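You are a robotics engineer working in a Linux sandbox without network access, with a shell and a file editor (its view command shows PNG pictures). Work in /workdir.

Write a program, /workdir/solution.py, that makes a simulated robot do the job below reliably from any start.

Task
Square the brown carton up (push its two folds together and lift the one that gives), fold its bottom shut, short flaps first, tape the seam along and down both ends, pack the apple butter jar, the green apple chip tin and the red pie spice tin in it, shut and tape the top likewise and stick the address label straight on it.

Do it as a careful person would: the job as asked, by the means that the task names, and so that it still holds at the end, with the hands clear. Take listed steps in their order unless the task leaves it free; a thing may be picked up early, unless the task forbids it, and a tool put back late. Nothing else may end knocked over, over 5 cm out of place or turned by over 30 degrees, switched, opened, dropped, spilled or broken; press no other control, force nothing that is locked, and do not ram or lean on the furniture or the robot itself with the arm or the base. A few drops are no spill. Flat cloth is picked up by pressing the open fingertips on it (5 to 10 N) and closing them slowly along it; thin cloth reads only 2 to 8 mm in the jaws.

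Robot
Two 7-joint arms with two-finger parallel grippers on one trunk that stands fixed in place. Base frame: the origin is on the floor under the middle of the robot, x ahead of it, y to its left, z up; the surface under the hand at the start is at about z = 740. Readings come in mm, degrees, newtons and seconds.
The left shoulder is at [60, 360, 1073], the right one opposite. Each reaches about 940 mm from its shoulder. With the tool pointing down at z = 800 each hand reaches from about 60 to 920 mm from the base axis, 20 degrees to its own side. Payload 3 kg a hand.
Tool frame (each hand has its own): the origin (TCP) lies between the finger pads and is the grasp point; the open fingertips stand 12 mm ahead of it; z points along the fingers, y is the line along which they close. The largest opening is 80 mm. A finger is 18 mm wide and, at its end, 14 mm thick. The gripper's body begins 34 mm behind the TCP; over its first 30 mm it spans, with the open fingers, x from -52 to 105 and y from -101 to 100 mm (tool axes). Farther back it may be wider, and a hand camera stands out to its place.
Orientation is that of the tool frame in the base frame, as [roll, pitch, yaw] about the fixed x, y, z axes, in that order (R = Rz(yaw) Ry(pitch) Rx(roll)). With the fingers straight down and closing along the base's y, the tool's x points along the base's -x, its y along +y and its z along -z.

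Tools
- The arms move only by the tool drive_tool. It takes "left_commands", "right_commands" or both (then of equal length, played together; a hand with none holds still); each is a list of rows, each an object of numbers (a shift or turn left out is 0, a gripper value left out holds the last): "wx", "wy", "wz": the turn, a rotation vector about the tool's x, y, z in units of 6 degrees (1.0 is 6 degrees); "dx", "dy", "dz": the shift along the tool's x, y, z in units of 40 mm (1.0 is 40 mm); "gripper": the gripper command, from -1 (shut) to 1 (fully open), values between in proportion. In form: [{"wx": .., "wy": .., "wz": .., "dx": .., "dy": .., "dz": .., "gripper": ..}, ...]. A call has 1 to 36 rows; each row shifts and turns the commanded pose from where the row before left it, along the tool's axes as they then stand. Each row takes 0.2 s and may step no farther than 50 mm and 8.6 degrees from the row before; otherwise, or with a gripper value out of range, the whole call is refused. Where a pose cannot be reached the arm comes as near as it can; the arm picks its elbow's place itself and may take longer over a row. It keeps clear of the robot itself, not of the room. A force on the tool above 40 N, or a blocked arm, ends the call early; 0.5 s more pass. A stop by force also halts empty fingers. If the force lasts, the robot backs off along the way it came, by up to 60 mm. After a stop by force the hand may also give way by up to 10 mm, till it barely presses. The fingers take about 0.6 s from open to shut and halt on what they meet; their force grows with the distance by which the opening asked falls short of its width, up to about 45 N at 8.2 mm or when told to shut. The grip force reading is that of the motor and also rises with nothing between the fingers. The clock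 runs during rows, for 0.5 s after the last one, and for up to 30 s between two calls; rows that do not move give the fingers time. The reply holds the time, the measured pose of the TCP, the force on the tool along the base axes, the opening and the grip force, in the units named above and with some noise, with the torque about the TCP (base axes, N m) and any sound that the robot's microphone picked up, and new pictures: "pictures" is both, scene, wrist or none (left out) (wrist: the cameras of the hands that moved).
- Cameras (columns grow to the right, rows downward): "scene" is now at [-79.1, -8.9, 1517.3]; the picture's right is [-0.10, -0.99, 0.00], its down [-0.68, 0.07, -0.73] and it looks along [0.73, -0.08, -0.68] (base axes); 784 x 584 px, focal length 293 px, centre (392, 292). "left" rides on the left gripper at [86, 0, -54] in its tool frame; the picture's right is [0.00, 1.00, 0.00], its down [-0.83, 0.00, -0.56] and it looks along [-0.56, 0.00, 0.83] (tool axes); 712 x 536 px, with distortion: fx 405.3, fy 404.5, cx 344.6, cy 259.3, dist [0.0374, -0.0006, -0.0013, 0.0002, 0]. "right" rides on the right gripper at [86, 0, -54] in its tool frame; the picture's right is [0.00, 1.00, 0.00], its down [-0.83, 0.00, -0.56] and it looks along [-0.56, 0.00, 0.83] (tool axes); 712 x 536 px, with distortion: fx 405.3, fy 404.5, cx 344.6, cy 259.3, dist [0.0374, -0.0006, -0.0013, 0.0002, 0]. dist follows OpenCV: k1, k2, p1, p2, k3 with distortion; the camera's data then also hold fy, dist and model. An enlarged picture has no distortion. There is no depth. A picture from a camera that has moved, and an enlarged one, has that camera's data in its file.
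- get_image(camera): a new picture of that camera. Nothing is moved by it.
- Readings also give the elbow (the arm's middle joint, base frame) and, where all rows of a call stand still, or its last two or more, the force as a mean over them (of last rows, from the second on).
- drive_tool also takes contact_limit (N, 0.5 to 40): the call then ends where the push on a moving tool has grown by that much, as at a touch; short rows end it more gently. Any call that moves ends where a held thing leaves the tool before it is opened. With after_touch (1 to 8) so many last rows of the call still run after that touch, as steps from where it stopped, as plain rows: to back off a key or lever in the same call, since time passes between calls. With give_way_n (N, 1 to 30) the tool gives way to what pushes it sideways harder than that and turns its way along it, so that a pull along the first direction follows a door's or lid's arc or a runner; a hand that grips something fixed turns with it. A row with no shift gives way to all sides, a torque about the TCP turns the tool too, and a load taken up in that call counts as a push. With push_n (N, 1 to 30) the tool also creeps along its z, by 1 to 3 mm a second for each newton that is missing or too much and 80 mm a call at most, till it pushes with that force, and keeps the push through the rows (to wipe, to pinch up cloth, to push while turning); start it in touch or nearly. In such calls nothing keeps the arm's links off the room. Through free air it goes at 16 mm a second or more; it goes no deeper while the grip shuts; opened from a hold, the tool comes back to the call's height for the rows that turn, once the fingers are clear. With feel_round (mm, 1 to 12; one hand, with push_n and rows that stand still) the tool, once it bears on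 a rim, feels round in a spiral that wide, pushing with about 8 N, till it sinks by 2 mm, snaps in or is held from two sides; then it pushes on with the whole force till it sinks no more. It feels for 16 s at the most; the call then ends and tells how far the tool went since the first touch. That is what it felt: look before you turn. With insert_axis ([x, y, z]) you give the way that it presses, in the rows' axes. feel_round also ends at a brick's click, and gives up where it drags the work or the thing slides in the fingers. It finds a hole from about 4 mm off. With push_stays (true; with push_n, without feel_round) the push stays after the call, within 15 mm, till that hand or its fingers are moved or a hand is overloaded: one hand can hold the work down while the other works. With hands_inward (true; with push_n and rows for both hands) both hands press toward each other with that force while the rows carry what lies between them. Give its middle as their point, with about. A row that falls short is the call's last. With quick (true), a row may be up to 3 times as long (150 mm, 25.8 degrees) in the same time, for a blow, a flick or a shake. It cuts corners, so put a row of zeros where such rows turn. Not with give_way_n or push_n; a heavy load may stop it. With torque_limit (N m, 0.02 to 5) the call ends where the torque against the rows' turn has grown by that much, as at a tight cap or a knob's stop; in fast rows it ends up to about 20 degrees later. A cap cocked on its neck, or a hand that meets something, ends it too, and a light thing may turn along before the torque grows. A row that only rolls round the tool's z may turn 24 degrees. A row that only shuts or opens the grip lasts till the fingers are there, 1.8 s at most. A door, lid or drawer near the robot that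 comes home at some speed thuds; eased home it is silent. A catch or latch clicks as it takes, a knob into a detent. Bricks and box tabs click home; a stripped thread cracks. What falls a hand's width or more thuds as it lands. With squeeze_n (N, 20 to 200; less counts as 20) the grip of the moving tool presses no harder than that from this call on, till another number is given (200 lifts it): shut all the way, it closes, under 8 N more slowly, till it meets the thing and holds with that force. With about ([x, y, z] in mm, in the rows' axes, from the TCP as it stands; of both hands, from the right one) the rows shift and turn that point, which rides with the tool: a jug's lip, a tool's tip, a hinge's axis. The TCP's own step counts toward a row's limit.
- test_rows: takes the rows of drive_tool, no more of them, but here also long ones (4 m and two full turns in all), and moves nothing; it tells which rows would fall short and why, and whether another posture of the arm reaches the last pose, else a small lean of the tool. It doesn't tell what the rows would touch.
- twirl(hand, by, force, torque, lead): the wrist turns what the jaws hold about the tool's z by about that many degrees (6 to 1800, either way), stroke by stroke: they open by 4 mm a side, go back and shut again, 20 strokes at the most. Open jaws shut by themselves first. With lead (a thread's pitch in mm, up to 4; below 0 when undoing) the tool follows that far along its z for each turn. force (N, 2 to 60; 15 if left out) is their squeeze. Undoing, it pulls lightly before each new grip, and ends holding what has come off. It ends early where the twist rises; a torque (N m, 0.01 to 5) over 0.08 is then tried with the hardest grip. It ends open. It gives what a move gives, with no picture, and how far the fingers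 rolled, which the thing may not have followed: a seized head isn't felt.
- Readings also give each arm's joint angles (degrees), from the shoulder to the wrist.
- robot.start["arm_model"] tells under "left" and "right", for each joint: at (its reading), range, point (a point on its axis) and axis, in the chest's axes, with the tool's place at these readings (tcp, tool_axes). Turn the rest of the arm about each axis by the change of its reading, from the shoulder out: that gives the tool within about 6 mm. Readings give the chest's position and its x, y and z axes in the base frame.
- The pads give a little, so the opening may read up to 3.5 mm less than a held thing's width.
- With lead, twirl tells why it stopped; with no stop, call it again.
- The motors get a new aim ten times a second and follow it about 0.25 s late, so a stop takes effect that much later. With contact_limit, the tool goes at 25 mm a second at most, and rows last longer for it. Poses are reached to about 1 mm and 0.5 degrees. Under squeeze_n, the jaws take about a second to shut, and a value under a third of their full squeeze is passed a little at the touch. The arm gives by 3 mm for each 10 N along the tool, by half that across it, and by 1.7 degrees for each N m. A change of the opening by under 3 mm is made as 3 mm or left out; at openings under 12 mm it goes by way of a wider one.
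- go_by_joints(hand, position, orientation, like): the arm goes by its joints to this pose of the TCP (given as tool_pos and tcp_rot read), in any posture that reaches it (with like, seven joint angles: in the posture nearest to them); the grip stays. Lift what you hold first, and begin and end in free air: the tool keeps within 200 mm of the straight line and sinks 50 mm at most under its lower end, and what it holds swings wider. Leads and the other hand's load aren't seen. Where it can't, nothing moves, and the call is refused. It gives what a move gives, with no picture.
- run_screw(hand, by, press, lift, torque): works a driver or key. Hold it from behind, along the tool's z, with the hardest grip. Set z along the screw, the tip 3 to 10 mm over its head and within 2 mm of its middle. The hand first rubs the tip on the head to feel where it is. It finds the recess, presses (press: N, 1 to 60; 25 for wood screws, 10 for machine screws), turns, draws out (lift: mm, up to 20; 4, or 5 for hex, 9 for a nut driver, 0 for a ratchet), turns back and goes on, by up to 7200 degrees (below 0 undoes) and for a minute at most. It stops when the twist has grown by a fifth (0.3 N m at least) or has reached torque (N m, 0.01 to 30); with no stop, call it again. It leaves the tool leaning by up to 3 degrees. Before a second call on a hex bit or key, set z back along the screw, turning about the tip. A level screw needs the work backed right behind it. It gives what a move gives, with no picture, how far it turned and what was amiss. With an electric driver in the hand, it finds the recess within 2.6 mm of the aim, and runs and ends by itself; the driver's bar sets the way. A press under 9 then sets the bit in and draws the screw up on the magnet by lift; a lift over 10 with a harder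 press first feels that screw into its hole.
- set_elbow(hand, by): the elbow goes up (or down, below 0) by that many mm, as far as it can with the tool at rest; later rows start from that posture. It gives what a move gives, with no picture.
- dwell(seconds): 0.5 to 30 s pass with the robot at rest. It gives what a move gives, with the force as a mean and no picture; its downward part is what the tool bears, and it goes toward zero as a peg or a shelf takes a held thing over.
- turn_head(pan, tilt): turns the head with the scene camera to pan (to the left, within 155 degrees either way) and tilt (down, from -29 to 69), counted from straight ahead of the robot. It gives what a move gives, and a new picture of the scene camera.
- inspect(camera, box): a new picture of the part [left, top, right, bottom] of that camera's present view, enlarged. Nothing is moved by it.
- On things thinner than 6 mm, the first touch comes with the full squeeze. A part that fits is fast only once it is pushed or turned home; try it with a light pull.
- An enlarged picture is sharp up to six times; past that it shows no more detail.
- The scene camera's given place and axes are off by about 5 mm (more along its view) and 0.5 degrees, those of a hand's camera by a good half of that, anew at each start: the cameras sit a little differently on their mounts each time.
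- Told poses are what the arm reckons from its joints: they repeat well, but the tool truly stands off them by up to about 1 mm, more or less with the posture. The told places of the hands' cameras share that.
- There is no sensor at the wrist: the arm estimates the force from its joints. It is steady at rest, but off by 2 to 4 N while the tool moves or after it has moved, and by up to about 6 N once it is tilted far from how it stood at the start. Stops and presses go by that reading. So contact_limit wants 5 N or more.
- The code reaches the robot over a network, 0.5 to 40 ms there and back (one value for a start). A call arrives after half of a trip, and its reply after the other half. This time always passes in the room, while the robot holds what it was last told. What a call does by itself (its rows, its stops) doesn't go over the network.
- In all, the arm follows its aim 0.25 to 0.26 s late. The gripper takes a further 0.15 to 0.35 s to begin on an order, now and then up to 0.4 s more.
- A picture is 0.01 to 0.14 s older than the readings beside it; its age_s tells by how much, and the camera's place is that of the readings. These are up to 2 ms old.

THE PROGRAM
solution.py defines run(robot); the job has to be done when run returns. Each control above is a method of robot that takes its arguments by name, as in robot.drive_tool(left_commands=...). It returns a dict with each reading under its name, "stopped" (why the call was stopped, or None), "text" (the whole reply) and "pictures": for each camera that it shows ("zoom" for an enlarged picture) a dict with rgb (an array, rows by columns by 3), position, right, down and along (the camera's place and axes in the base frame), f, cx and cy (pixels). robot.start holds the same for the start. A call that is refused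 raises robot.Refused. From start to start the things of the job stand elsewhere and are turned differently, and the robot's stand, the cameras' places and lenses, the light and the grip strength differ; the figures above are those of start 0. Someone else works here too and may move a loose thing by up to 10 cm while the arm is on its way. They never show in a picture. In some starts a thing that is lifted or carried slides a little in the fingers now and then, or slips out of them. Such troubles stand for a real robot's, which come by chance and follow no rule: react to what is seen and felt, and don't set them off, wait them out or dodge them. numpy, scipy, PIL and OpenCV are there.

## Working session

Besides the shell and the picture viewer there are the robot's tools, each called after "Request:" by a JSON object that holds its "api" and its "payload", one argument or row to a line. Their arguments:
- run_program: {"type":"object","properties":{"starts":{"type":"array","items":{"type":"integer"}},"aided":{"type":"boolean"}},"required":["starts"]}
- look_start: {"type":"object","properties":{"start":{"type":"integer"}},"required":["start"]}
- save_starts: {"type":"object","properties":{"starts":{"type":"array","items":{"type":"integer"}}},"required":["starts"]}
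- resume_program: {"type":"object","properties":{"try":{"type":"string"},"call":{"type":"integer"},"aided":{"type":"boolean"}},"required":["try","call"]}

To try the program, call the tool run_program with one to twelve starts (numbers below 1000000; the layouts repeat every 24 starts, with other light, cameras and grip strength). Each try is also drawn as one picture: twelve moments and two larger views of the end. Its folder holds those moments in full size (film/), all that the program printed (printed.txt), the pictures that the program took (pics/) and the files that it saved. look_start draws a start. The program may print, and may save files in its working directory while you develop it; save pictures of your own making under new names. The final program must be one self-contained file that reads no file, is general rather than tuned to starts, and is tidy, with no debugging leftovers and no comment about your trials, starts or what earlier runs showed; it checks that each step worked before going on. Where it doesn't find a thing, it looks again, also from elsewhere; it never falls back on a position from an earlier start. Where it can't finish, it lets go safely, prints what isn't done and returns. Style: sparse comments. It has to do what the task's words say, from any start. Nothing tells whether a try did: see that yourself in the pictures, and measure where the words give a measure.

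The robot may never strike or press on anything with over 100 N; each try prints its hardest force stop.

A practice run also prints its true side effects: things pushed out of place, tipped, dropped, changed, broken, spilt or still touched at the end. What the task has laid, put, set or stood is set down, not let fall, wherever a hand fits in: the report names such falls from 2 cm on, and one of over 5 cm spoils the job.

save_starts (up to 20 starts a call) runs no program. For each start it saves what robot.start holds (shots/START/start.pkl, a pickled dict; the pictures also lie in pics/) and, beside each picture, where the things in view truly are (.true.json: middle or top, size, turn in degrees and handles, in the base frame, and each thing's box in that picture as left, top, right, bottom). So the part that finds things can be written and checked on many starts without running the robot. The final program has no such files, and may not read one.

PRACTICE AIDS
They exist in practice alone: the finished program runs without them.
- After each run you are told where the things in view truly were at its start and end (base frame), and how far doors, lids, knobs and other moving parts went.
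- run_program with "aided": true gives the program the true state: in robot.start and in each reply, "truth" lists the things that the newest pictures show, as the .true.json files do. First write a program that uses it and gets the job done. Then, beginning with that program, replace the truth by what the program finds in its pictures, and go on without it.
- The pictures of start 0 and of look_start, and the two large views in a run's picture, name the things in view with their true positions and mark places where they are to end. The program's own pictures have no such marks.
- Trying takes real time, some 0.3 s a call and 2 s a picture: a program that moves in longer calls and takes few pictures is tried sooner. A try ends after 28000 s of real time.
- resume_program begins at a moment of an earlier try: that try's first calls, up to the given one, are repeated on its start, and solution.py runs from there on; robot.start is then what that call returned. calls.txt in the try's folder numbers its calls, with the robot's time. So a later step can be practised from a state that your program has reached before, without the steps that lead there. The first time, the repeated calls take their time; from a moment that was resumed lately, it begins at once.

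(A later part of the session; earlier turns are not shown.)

```bash
cd /workdir && cat src/a_math.py src/b_things.py src/d_arms.py
```

```text
"""Squares up a flat carton, tapes its bottom, packs it, tapes its top and labels it.

Lengths are in mm, angles in degrees, forces in N, all in the robot's base frame.
"""
import contextlib
import itertools
import math
import re
from collections import Counter, namedtuple
from functools import partial

import cv2
import numpy as np
from scipy.spatial.transform import Rotation

X, Y, Z = np.eye(3)
HANDS = ('left', 'right')
TABLE = 740.0


class Trouble(Exception):
    """A step that did not work."""


class OutOfReach(Trouble):
    """A move that the arm could not make."""


# ---------------------------------------------------------------- geometry

def V(*values):
    return np.array(values, float)


def sin(degrees):
    return math.sin(math.radians(degrees))


def cos(degrees):
    return math.cos(math.radians(degrees))


def wrap(degrees, period=360):
    return (degrees + period / 2) % period - period / 2


def unit(v):
    return v / np.linalg.norm(v, axis=-1, keepdims=True)


def heading(azimuth):
    return V(cos(azimuth), sin(azimuth), 0)


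def azimuth_of(v):
    return math.degrees(math.atan2(v[1], v[0]))


def level(p, z=TABLE):
    return V(p[0], p[1], z)


def apart(p, q):
    return math.hypot(p[0] - q[0], p[1] - q[1])


def rot(axis, degrees):
    return Rotation.from_rotvec(unit(axis) * math.radians(degrees)).as_matrix()


def pose(p=(0, 0, 0), R=np.eye(3)):
    T = np.eye(4)
    T[:3, :3], T[:3, 3] = R, p
    return T


def inverse(T):
    return pose(-T[:3, :3].T @ T[:3, 3], T[:3, :3].T)


def carry(T, points):
    return np.asarray(points, float) @ T[:3, :3].T + T[:3, 3]


def shifted(T, d):
    return pose(T[:3, 3] + d, T[:3, :3])


def turned(T, point, axis, degrees):
    R = rot(axis, degrees)
    return pose(point + R @ (T[:3, 3] - point), R @ T[:3, :3])


def aim(z, x):
    """Tool axes with the fingers along z and the camera's side as near to x as can be."""
    z = unit(z)
    x = unit(x - (x @ z) * z)
    return np.column_stack([x, np.cross(z, x), z])


def down(azimuth):
    return aim(-Z, heading(azimuth))


def gap(A, B):
    turn = Rotation.from_matrix(A[:3, :3].T @ B[:3, :3]).magnitude()
    return np.linalg.norm(A[:3, 3] - B[:3, 3]), math.degrees(turn)


def between(A, B, t):
    w = Rotation.from_matrix(A[:3, :3].T @ B[:3, :3]).as_rotvec()
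    return pose(A[:3, 3] + t * (B[:3, 3] - A[:3, 3]), A[:3, :3] @ Rotation.from_rotvec(w * t).as_matrix())


def standing(place, z=TABLE):
    """The frame of a thing at place = (x, y, azimuth)."""
    return pose(level(place, z), rot(Z, place[2]))


def block(xs, ys, zs):
    return np.array([(x, y, z) for x in xs for y in ys for z in zs], float)


def drum(centre, radius, zs):
    return np.array([level(centre, z) + radius * heading(a) for z in zs for a in range(0, 360, 12)])


def clear_of(solids, points):
    """How far the points that are not above the solids keep from them sideways."""
    corners = np.vstack(solids)
    outline = cv2.convexHull(corners[:, :2].astype(np.float32))
    low = points[points[:, 2] < corners[:, 2].max() + 8]
    return min((-cv2.pointPolygonTest(outline, p, True) for p in low[:, :2].tolist()), default=999)


# ---------------------------------------------------------------- the things

HALF_LENGTH, HALF_WIDTH, CARD = 101.7, 71.7, 3.4
LONG_HINGE, SHORT_HINGE, FLAP = 51.0, 47.3, 70.3
FAR, LEFT, NEAR, RIGHT = range(4)
OPEN, SPREAD, SPRUNG, SHUT = V(0, 0, 0, 0), V(0, -48, 0, -48), V(85, 41, 85, 41), V(90, 90, 90, 90)
LABEL_Z = TABLE + 75

# The tape gun, in its own frame
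HUB, ROLL_RADIUS, ROLLER, ROLLER_RADIUS = V(37.1, 9, 0), 54, V(141.5, -51.9, -1), 12
HANDLE = np.vstack([block((-150.5, -18.5), (-24.6, -12.2), (-14, 10)), block((-146.5, -22.5), (-28.6, -8.2), (-14, 10)),
                    block((-146.5, -22.5), (-24.6, -12.2), (-18, 14))])
ROLL = drum(HUB, ROLL_RADIUS, (-24, 24))
TAPE_END = np.vstack([drum(ROLLER, ROLLER_RADIUS, (-24, 22)), drum(HUB + 44 * heading(35), 10, (-24, 24))])
PLATE = np.array([(x, y, -29) for x, y in ((-40, 22), (-40, -33), (70, 23), (150, -47), (143, -57))], float)

# along: its place on the carton's length; tilt: how the hand leans to keep off the short flaps
Good = namedtuple('Good', 'name colour body_colour radius height lid_radius lid_height along tilt')
GOODS = (Good('apple butter jar', 'gold', 'warm', 26, 66, 24.5, 13, 64, -19),
         Good('green apple chip tin', 'green', 'green', 27, 70, 27, 24, -55, 35),
         Good('red pie spice tin', 'red', 'red', 22, 55, 22, 22, 5, 3))
OPEN_CARTON = namedtuple('Obstacle', 'radius height')(140, 175)


def carton(corner=90, plus=OPEN, minus=OPEN):
    """Walls and flaps as slabs about the carton's middle: x along the long walls, z through the tube.

    corner is the angle between the walls. plus and minus give how far the flaps at either end of z
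    are folded in, for the walls at +x, +y, -x and -y.
    """
    slant = 70 * heading(corner)
    corners = [100 * X - slant, 100 * X + slant, -100 * X + slant, -100 * X - slant]
    slabs = []
    for i in range(4):
        a, b = corners[i], corners[(i + 1) % 4]
        along, half = unit(b - a), np.linalg.norm(b - a) / 2
        out = np.cross(along, Z)
        middle = (a + b) / 2 + out * CARD / 2
        hinge = LONG_HINGE if i % 2 else SHORT_HINGE
        skin = (-CARD / 2, CARD / 2)
        slabs.append(middle + block((-half, half), skin, (-hinge, hinge)) @ np.array([along, out, Z]))
        for up, folded in ((Z, plus[i]), (-Z, minus[i])):
            axes = np.array([along, cos(folded) * out + sin(folded) * up, cos(folded) * up - sin(folded) * out])
            slabs.append(middle + hinge * up + block((3 - half, half - 3), skin, (0, FLAP)) @ axes)
    return slabs


def placed(T, solids):
    return [carry(T, solid) for solid in solids]


def lying_carton(place, corner):
    """On a long wall; place gives the tube's middle and the way from the left fold to the right one."""
    return placed(standing(place, TABLE + CARD + 70 * sin(corner)) @ pose(R=rot(X, 90)), carton(corner))


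def flat_carton(place):
    return lying_carton(place, 2)


def standing_carton(place, flaps, corner, bottom_up):
    """Bottom up, it stands on its open top flaps; else on its shut bottom."""
    z = TABLE + LONG_HINGE + (FLAP if bottom_up else CARD / 2)
    return placed(standing(place, z), carton(corner, flaps, OPEN if bottom_up else SHUT))


def carton_on_end(place, flaps):
    """Standing on a short wall, its shut bottom ahead."""
    return placed(standing(place, TABLE + HALF_LENGTH + CARD / 2) @ pose(R=rot(Y, 90)), carton(90, SHUT, flaps))


def lid(good, place):
    return [drum(place, good.lid_radius, (TABLE + good.height - good.lid_height, TABLE + good.height - 0.5))]


def fallen_frame(good, place):
    """place gives the middle of a good that lies on its side, and the way from its lid to its foot."""
    return standing(place, TABLE + good.radius) @ pose(good.height / 2 * X, rot(Y, -90))


def fallen_good(good, place):
    """Its parts on either side of the paper band."""
    top = drum((0, 0), good.lid_radius, (0.6 * good.height, good.height - 0.5))
    return placed(fallen_frame(good, place), [top, drum((0, 0), good.radius, (1, 13))])


def gun_frame(place):
    """x runs from the handle to the roller, y to the side of the roll.

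    If the gun has fallen, place also gives how far its nose rises and how far it leans off the rim
    of its roll: by 90 onto its plate, by -90 onto its other side.
    """
    if len(place) == 3:
        return standing(place, TABLE + 29)
    rise, lean = place[3:]
    hub = standing(place, TABLE + ROLL_RADIUS * abs(cos(lean)) + (24 + 4 * sin(lean) ** 4) * abs(sin(lean)))
    return hub @ pose(R=rot(Y, -rise) @ rot(X, lean - 90)) @ pose(-HUB)


def gun_red_parts(place):
    return placed(gun_frame(place), [HANDLE, drum(HUB, 37.6, (24,))])


def gun_parts(place):
    return placed(gun_frame(place), [HANDLE, ROLL, TAPE_END, PLATE])


def label_sheet(place):
    return placed(standing(place, LABEL_Z), [block((-57, 57), (-38, 38), (0,))])


def feeder(label):
    return placed(standing(label), [block((-34, 86), (-59, 59), (0, LABEL_Z - TABLE))])


# ---------------------------------------------------------------- the arms

SHOULDER = V(60, -360, 1073)  # the right one; the left arm and its joint angles are its mirror image
LOWEST = V(-164, -99, -164, 6, -164, -33, -209)
HIGHEST = V(164, 99, 164, 174, 164, 179, 119)
HOME = {'left': pose((450, 450, 1050), down(180)), 'right': pose((450, -450, 1050), down(180))}
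ASIDE = pose((280, -740, 1150), down(120))  # where the right hand waits while the left one works on its side
HOME_JOINTS = V(-13, -25, 0, 147, 0, 58, -13)
GIVE = 0.45  # mm that the arm yields for each newton
TIP = 12  # from the TCP to the fingertips


def postures(hand, T):
    """The elbow-up joint angles that reach T, and how far each set stays from its limits."""
    def dot(a, b):
        return (a * b).sum(-1, keepdims=True)

    def angle(a, b, axis):
        return np.arctan2(dot(np.cross(a, b), axis), dot(a, b))

    if hand == 'left':
        T = np.diag([1, -1, 1, 1]) @ T @ np.diag([1, -1, 1, 1])
    q7 = np.radians(np.arange(LOWEST[6], HIGHEST[6], 3))[:, None]
    x, y, z = T[:3, :3].T
    offset = np.sin(q7) * y - np.cos(q7) * x
    wrist = T[:3, 3] - 210.4 * z - 88 * offset
    back = SHOULDER - wrist
    span, upper, fore = np.sqrt(dot(back, back)), math.hypot(316, 82.5), math.hypot(384, 82.5)
    found = []
    with np.errstate(invalid='ignore'):
        q4 = (2 * math.pi - math.atan2(316, 82.5) - math.atan2(384, 82.5)
              - np.arccos((upper ** 2 + fore ** 2 - span ** 2) / (2 * upper * fore)))
        off_line = np.arccos((fore ** 2 + span ** 2 - upper ** 2) / (2 * fore * span)) + math.atan2(82.5, 384)
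        spread = np.arccos(-np.cos(off_line) * span / np.hypot(dot(back, z), dot(back, offset)))
        for side in (1, -1):
            q6 = (np.arctan2(dot(back, offset), dot(back, z)) + side * spread + math.pi / 2) % math.tau - math.pi / 2
            forearm = np.cos(q6) * z + np.sin(q6) * offset
            inward = unit(back - dot(back, forearm) * forearm)
            upper_arm, elbow_axis = np.cos(q4) * forearm - np.sin(q4) * inward, np.cross(forearm, inward)
            lean = np.where(upper_arm[:, :1] < 0, -1, 1)
            q1 = np.arctan2(lean * upper_arm[:, 1:2], lean * upper_arm[:, :1])
            q3 = angle(np.hstack([-np.sin(q1), np.cos(q1), 0 * q1]), elbow_axis, upper_arm)
            q5 = angle(elbow_axis, np.cross(offset, z), forearm)
            found.append(np.degrees(np.hstack([q1, lean * np.arccos(upper_arm[:, 2:]), q3, q4, q5, q6, q7])))
    q = np.vstack(found)
    q = q[np.isfinite(q).all(1)]
    q = q[(abs(q[:, 1]) < 92) & (abs(q[:, 2]) < 110)]
    return q, np.minimum(np.minimum(q - LOWEST, HIGHEST - q).min(1), q[:, 3] - 30)


def leeway(hand, *poses):
    """Degrees to the nearest joint limit at the worst of the poses, in postures like the usual one."""
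    def best(q, margin):
        return margin[(abs(q[:, 2]) < 45) & (abs(q[:, 4]) < 100)].max(initial=-1)
    return min(best(*postures(hand, T)) for T in poses)


def wrist_over(hand, T):
    """The leeway and the joint angles of the best posture with the wrist turned over and the elbow out."""
    return max(((margin, q.tolist()) for q, margin in zip(*postures(hand, T)) if q[4] < -60 and min(q[1], q[2]) > 0),
               default=(-90, HOME_JOINTS))


class Arms:
    def __init__(self, robot):
        self.robot, self.last, self.heard = robot, robot.start, Counter()
        self.aimed = {hand: self.pose(hand) for hand in HANDS}

    def pose(self, hand):
        turn = Rotation.from_euler('xyz', self.last[hand + '_tcp_rot'], degrees=True)
        return pose(self.last[hand + '_tool_pos'], turn.as_matrix())

    def force(self, hand):
        return V(*self.last[hand + '_force'])

    def opening(self, hand):
        return self.last[hand + '_opening']

    def squeeze(self, hand):
        return self.last[hand + '_grasp_force']

    def joints(self, hand):
        return V(*self.last[hand + '_joint angles'])

    def call(self, name, **arguments):
        try:
            self.last = getattr(self.robot, name)(**arguments)
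        except self.robot.Refused as refusal:
            raise OutOfReach(f'the robot refused a move ({refusal})') from None
        self.heard.update(re.findall(r'\b(?:rip|snap)\b', self.last['text']))
        return self.last

    def sync(self, *hands):
        for hand in hands or HANDS:
            self.aimed[hand] = self.pose(hand)

    def rows(self, ways, step, turn):
        """Rows of equal number that take each hand through its poses."""
        rows, now = {hand: [] for hand in ways}, dict(self.aimed)
        for leg in range(max(map(len, ways.values()))):
            goal = {hand: way[leg] if leg < len(way) else now[hand] for hand, way in ways.items()}
            gaps = [gap(now[hand], goal[hand]) for hand in ways]
            n = max(1, math.ceil(max(max(mm / step, degrees / turn) for mm, degrees in gaps) - 1e-6))
            for hand in ways:
                path = [between(now[hand], goal[hand], k / n) for k in range(n + 1)]
                for A, B in zip(path, path[1:]):
                    D = inverse(A) @ B
                    values = [*D[:3, 3] / 40, *Rotation.from_matrix(D[:3, :3]).as_rotvec(degrees=True) / 6]
                    rows[hand].append(dict(zip(('dx', 'dy', 'dz', 'wx', 'wy', 'wz'), map(float, values))))
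            now.update(goal)
        return rows, now

    def move(self, left=None, right=None, step=40, turn=8, jaws=None, wait=0, **options):
        """Takes one or both hands through poses, at most step mm and turn degrees in a row.

        Returns whether a contact_limit ended the move; any other stop is trouble.
        """
        jaws = jaws or {}
        ways = {hand: [] for hand in jaws}
        for hand, way in zip(HANDS, (left, right)):
            if way is not None:
                ways[hand] = [way] if isinstance(way, np.ndarray) else list(way)
        rows, goal = self.rows(ways, step, turn)
        for hand in ways:
            rows[hand] += [{'dx': 0.0} for _ in range(max(wait, 0 if rows[hand] else 1))]
            if hand in jaws:
                rows[hand][0]['gripper'] = float(np.clip(jaws[hand] / 40 - 1, -1, 1))
        for first in range(0, len(rows[hand]), 36):
            reply = self.call('drive_tool', **{h + '_commands': rows[h][first:first + 36] for h in ways}, **options)
            if 'out of reach' in reply['text']:
                self.sync(*ways)
                raise OutOfReach('a pose was out of reach')
            if reply['stopped']:
                self.sync(*ways)
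                if 'contact_limit' not in options:
                    raise Trouble(reply['stopped'])
                return True
        for hand in ways:
            along = goal[hand][:3, 2]
            crept = (self.pose(hand) - goal[hand])[:3, 3] @ along + GIVE * options.get('push_n', 0)
            self.aimed[hand] = shifted(goal[hand], crept * along) if 'push_n' in options else goal[hand]
        return False

    def go(self, hand, way, jaws=None, **options):
        return self.move(**{hand: way}, jaws=None if jaws is None else {hand: jaws}, **options)

    def grip(self, hand, opening, wait=2):
        self.move(jaws={hand: opening}, wait=wait)
        return self.opening(hand)

    def reaches(self, hand, way):
        rows, _ = self.rows({hand: way}, 60, 20)
        return 'fall short' not in self.robot.test_rows(**{hand + '_commands': rows[hand]})['text']

    def swing(self, hand, T, like):
        """Goes through free air to T, into the posture nearest to those joint angles."""
        orientation = Rotation.from_matrix(T[:3, :3]).as_euler('xyz', degrees=True)
        reply = self.call('go_by_joints', hand=hand, position=T[:3, 3].tolist(), orientation=orientation.tolist(),
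                          like=[float(q) for q in like])
        self.sync(hand)
        if reply['stopped']:
            raise Trouble(reply['stopped'])

    def home(self, *hands):
        """Rises clear of the work and goes to the side, where the head camera sees past the arm."""
        def away(hand):
            return max(gap(self.pose(hand), HOME[hand])) > 4

        hands, ways = hands or HANDS, {}
        for hand in filter(away, hands):
            T = self.aimed[hand]
            if apart(T[:3, 3], HOME[hand][:3, 3]) > 20 and T[2, 3] < 1010:
                ways[hand] = [pose(level(T[:3, 3], 1020), T[:3, :3])]
            if abs(self.joints(hand)[4]) < 75 and self.joints(hand)[6] > -165:
                ways[hand] = ways.get(hand, []) + [HOME[hand]]
        if ways:
            with contextlib.suppress(OutOfReach):
                self.move(**ways, wait=1)
            self.sync(*ways)
        for hand in hands:
            if away(hand) or abs(self.joints(hand) - HOME_JOINTS).max() > 30:
                self.swing(hand, HOME[hand], HOME_JOINTS)

    def let_go(self):
        """Sets down whatever a hand holds, opens both and takes them clear, as far as they will go."""
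        self.sync()
        for hand in HANDS:
            with contextlib.suppress(Trouble):
                T = self.aimed[hand]
                if self.squeeze(hand) > 12 and self.opening(hand) > 1.2:
                    self.go(hand, pose(level(T[:3, 3], TABLE + 35), T[:3, :3]), step=5, contact_limit=6)
                    self.grip(hand, self.opening(hand) + 20)
                if apart(T[:3, 3], HOME[hand][:3, 3]) > 20:
                    self.go(hand, shifted(self.aimed[hand], -60 * T[:3, 2]), step=10)
        for hand in HANDS:
            with contextlib.suppress(Trouble):
                self.home(hand)
```

```bash
cd /workdir && cat src/f_job.py src/z_run.py
```

```text
# ---------------------------------------------------------------- the job's state

Site = namedtuple('Site', 'work flat shelf')


class Job:
    def __init__(self, robot):
        self.arms = Arms(robot)
        self.eyes = Eyes(self.arms)
        self.goods = {}  # those that stand on the table
        self.packed = {}
        self.fold_heights = itertools.cycle((9, 10.5, 8))
        self.box = self.gun = self.gun_home = self.label = self.site = self.lifted = None
        self.bottom_up, self.flaps = True, OPEN
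        self.squeezed = self.tape_run = self.tipped = False

    def rim(self):
        """The height of the upper long flaps' hinges."""
        return TABLE + 2 * LONG_HINGE + (FLAP if self.bottom_up else CARD / 2) + 0.5

    def on_box(self, along, across, z):
        return level(self.box, z) + along * heading(self.box[2]) + across * heading(self.box[2] + 90)

    def standing_carton(self):
        return standing_carton(self.box, self.flaps, 90, self.bottom_up)

    def attempt(self, step, tries=3):
        """Repeats a step, which looks afresh each time, until it works."""
        for tries_left in reversed(range(tries)):
            try:
                return step(self)
            except Trouble as trouble:
                if not tries_left:
                    raise
                print(f'Trying again: {trouble}')
                self.arms.let_go()

    def obstacles(self):
        return self.goods if self.bottom_up else {**self.goods, OPEN_CARTON: self.box}

    def locate_flat_carton(self):
        self.arms.home()
        place = find_flat_carton(self.eyes.zoom_at(self.box, 230), self.eyes.table)
        self.box = self.eyes.search('flat carton', find_flat_carton, 'left') if place is None else place

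    def locate_box(self, name, shape, guesses=((),), doubt=(), above=0):
        """Fits the carton's place near where it should be, and any further parameters from their guesses."""
        eyes, options = self.eyes, dict(doubt=V(30, 30, 15, *doubt), slack=1.8)
        looks = ((partial(eyes.zoom_at, self.box, 150, 260), (0,)), (partial(eyes.zoom_at, self.box, 250, 260), (-70, 0, 70)),
                 (partial(eyes.look_over, 'left', self.box, 480, 220), (-70, 0, 70)))
        self.arms.home()
        for look, shifts in looks:
            views = [look()]
            starts = [V(*self.box + shift, *guess) for shift in block(shifts, shifts, (0,)) for guess in guesses]
            found = best_fit(shape, starts, views[0], 'card', 0.7, reaches=(30, 20, 10, 5, 3, 2), **options)
            if found is not None:
                break
        else:
            raise Trouble(f'the carton is not seen {name}')
        if above:
            views.append(eyes.look_over('left', found, above, 170, found[2] + 180))
            found, _ = fit(shape, found, views, 'card', (5, 3, 2), **options)
        self.arms.home('left')
        self.box = found[:3]
        return found[3:], views


def look_round(job):
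    """Finds everything and picks the places to work at."""
    eyes = job.eyes
    job.arms.home()
    job.box = eyes.survey()
    job.gun = eyes.search('tape gun', find_gun, 'right')
    job.label = eyes.search('address label', find_label, 'right')
    for good in GOODS:
        job.goods[good] = look_for(job, good)[:2]
    feeder_side = feeder(job.label)[0][:, 1].max()
    table = eyes.table
    free_to = table.front + 380 if table.leaflet is None else table.leaflet[:, 0].min()
    x = max(table.front + 90, np.clip(free_to - 225, 525, 610))
    flat = V(x, max(40, feeder_side + 305), -90)
    # This place and turn of the seam leave the taping arm the most room in its joints.
    y, azimuth = (np.interp(x, (525, 610, 645), values) for values in ((80, 10, -15), (10, 1, -3)))
    work = V(x, max(y, feeder_side + 130), azimuth)
    job.site = Site(work, flat, max(flat[1] + 335, job.box[1] + 250))


# ---------------------------------------------------------------- the jar and the tins

HAND_POINTS = np.vstack([block((-9, 9), (-54, -40, 40, 54), (TIP,)), block((-9, 9), (-66, 66), (-9,)),
                         block((-28, 28), range(-102, 103, 17), (-37, -68, -100)), block((-52,), (-20, 20), (-45, -83)),
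                         block((50, 68, 86), (-13, 13), (-37,)), block((105,), (-13, 13), (-52,)),
                         drum((0, 0), 48, (-110, -140))[::3]])
FIRM, SHALLOW = 16, 2  # how far from a good's top the TCP holds it
RAISING = ((180, -30), (0, 50))  # turns and tilts from which the hand can bring a fallen good upright

# The camera lies toward the azimuth; a positive tilt raises it.
Clasp = namedtuple('Clasp', 'x y z azimuth tilt')


def clasp_pose(clasp, up=0):
    x, y, z, azimuth, tilt = clasp
    return pose((x, y, z + up), aim(sin(tilt) * heading(azimuth) - cos(tilt) * Z, heading(azimuth)))


def clasp_way(start, end, up):
    return [clasp_pose(clasp, up) for clasp in np.linspace(start, end, 10)]


def upright_clasps(good, place, tilts, depth):
    return [Clasp(*place, TABLE + good.height - depth, azimuth, tilt) for tilt in tilts for azimuth in range(75, 256, 15)]


def fallen_clasps(good, place, turns_and_tilts):
    grip = level(place) - (good.height / 2 - FIRM) * heading(place[2])
    return [Clasp(*grip[:2], TABLE + good.radius + 2, (place[2] + turn + 40) % 360 - 40, tilt) for turn, tilt in turns_and_tilts]


def room(good, things, points):
    """How far the points keep from the things other than that good."""
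    return min([np.hypot(*(points[points[:, 2] < TABLE + other.height + 8, :2] - place[:2]).T).min(initial=999) - other.radius
                for other, place in things.items() if other != good], default=50)


def best_clasp(good, things, clasps):
    """The one in which the left hand keeps clearest of the other things and of its joints' limits, or None."""
    rated = []
    for clasp in clasps:
        clear = room(good, things, carry(clasp_pose(clasp), HAND_POINTS))
        margin = leeway('left', clasp_pose(clasp), clasp_pose(clasp, 110)) if clear > 7 else -1
        if margin > 5:
            rated.append((min(clear, 25) + min(margin, 25) - 0.3 * abs(clasp.tilt) - 0.04 * abs(clasp.azimuth - 180), clasp))
    return max(rated)[1] if rated else None


def packing_clasp(good, things):
    return best_clasp(good, things, upright_clasps(good, things[good], [good.tilt], SHALLOW))


def holds(arms, good):
    return abs(arms.opening('left') + 1.5 - 2 * good.lid_radius) < 6


def look_for(job, good):
    return job.eyes.search(good.name, lambda view, table: find_good(view, table, good, job.gun), 'left')


def approach(job, good, clasp):
    """Brings the open hand over a standing good and aims the clasp anew by its camera."""
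    arms, top = job.arms, TABLE + good.height - clasp.z
    arms.go('left', [clasp_pose(clasp, 130), clasp_pose(clasp, top + 50)], jaws=80)
    arms.go('left', clasp_pose(clasp, top + 26), step=15, wait=2)
    view = job.eyes.look('left')
    place, outlined = fit(partial(lid, good), V(*clasp[:2]), [view], good.colour, (10, 5, 3))
    filled = view.tone(good.colour)[silhouette(view, lid(good, place)) > 0].mean()
    if apart(place, clasp) > 10 or max(outlined, filled) < 0.55:
        raise Trouble(f'the {good.name} is not where it was')
    return Clasp(*place, *clasp[2:])


def take_good(job, good, clasp):
    arms = job.arms
    if arms.go('left', clasp_pose(clasp), step=10, wait=1, contact_limit=9):
        raise Trouble(f'the fingers struck the {good.name}')
    arms.grip('left', 0)
    if not holds(arms, good):
        raise Trouble(f'the fingers missed the {good.name}')


def carrying_way(job, good, start, end):
    """Low over the table, where a fall does little harm: round the other things if it can be, else over them."""
    def detour(p):
        return apart(start, p) + apart(p, end)

    held = drum((0, 0), good.radius + 10, (TABLE + 10,))
    middle = np.add(start, end) / 2
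    spots = block(np.arange(job.eyes.table.front + 50, max(start.x, end.x), 30), np.linspace(start.y, end.y, 7), (0,))
    for spot in [middle, *sorted(spots, key=detour)]:
        via = V(*spot[:2], *middle[2:])
        way = clasp_way(start, via, 26) + clasp_way(via, end, 26)[1:]
        swept = np.vstack([[*carry(T, HAND_POINTS), *held + level(T[:3, 3], 0)] for T in way[2:-2]])
        if room(good, job.obstacles(), swept) > 7 and leeway('left', *way[::3]) > 5:
            return way
    return clasp_way(start, end, 92)


def move_good(job, good, start, end):
    arms, way = job.arms, carrying_way(job, good, start, end)
    take_good(job, good, start)
    arms.go('left', way + [clasp_pose(end, 20)], step=20, turn=6)
    if not holds(arms, good):
        raise Trouble(f'the {good.name} slipped out of the fingers')
    arms.go('left', clasp_pose(end, -1), step=5, wait=1, contact_limit=7)
    arms.grip('left', 80)
    arms.go('left', clasp_pose(end, 110), step=25)
    job.goods[good] = V(end.x, end.y)


def shelved(job, good):
    return job.goods[good][1] > job.site.shelf - 8 and packing_clasp(good, job.goods) is not None


def shelf_places(job, good):
    """Free places beside the working area from which this good, and those already there, can be packed."""
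    table, shelf = job.eyes.table, job.site.shelf
    near = max(table.front + 50, 480)
    spots = block(np.arange(near, 810, 20), np.arange(shelf, table.left - 45, 20), (0,))[:, :2]
    for spacing, spot in itertools.product((95, 75), sorted(spots, key=lambda p: p[0] + 0.7 * p[1])):
        goods = {**job.goods, good: spot}
        if all(apart(spot, place) > spacing for other, place in goods.items() if other != good):
            if all(packing_clasp(other, goods) for other in goods if other == good or shelved(job, other)):
                yield spot


def plan_aside(job, goods):
    """The first of these goods that can be put aside, with the clasps for taking it and for setting it down."""
    for good in goods:
        pick = partial(best_clasp, good, job.obstacles())
        start = pick(upright_clasps(good, job.goods[good], (0, -15, -25, -35, -42), FIRM))
        for spot in shelf_places(job, good) if start else ():
            end = pick(upright_clasps(good, spot, [start.tilt], FIRM))
            if end:
                return good, start, end
    raise Trouble('the goods stand so that the hand cannot get at them')


def put_aside(job, goods):
    good, start, end = plan_aside(job, goods)
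    move_good(job, good, approach(job, good, start), end)


def plan_raising(job, good, place):
    """Clasps that stand a fallen good on the shelf or lay it where this can be done next, or None."""
    pick = partial(best_clasp, good, job.obstacles())
    for hold in (*RAISING, *itertools.product((180, 0), (0, -20, 25))):
        start = pick(fallen_clasps(good, place, [hold]))
        for spot in shelf_places(job, good) if start else ():
            if hold in RAISING:
                end = pick(upright_clasps(good, spot, [start.tilt - math.copysign(90, start.tilt)], FIRM))
            else:
                places = [p for p in block(spot[:1], spot[1:], range(-90, 91, 30)) if pick(fallen_clasps(good, p, RAISING))]
                end = pick([clasp for p in places for clasp in fallen_clasps(good, p, [hold])])
            if end and leeway('left', *clasp_way(start, end, 60)) > 5:
                return start, end
    return None


def locate_goods(job):
    """Finds the goods that are still on the table, and stands up any that has fallen over."""
    for _ in range(6):
        places = {good: look_for(job, good) for good in job.goods}
        job.goods = {good: place[:2] for good, place in places.items()}
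        fallen = next((good for good in places if len(places[good]) == 3), None)
        if fallen is None:
            return
        clasps = plan_raising(job, fallen, places[fallen])
        if clasps:
            job.arms.go('left', [clasp_pose(clasps[0], up) for up in (220, 130, 70)], jaws=80, step=30)
            move_good(job, fallen, *clasps)
        else:
            put_aside(job, [good for good in places if 0 < apart(places[good], places[fallen]) < 130])
    raise Trouble('the goods do not stay upright')


def make_room(job):
    for _ in range(6):
        locate_goods(job)
        in_the_way = [good for good in GOODS if not shelved(job, good)]
        if not in_the_way:
            return
        put_aside(job, sorted(in_the_way, key=lambda good: -good.tilt))
    raise Trouble('the goods are still in the way')


# ---------------------------------------------------------------- the job

STEPS = (  # what it is, how it is done and how often it may be tried
    ('finding the things', look_round, 2),
    ('making room', make_room, 6),
    ('squaring the carton up', square_up, 4),
    ('standing it bottom up', stand_bottom_up, 3),
    ('folding the bottom shut', fold_flaps, 4),
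    ('taping the bottom', tape_seam, 3),
    ('turning the carton over', turn_over, 5),
    ('spreading the top flaps', spread_long_flaps, 3),
    *((f'packing the {good.name}', partial(pack_good, good), 8) for good in GOODS),
    ('raising the top flaps', erect_long_flaps, 3),
    ('folding the top shut', fold_flaps, 4),
    ('taping the top', tape_seam, 3),
    ('sticking the label on', stick_label, 1),
    ('pressing the label down', press_label, 2),
    ('putting the tape gun back', return_gun, 3))


def run(robot):
    job = Job(robot)
    for k, (_, step, tries) in enumerate(STEPS):
        try:
            job.attempt(step, tries)
        except Exception as trouble:
            print(f'Stopped: {trouble}. Not done: {", ".join(name for name, _, _ in STEPS[k:])}.')
            job.arms.let_go()
            return
    print('The carton is packed, taped and labelled.')
```

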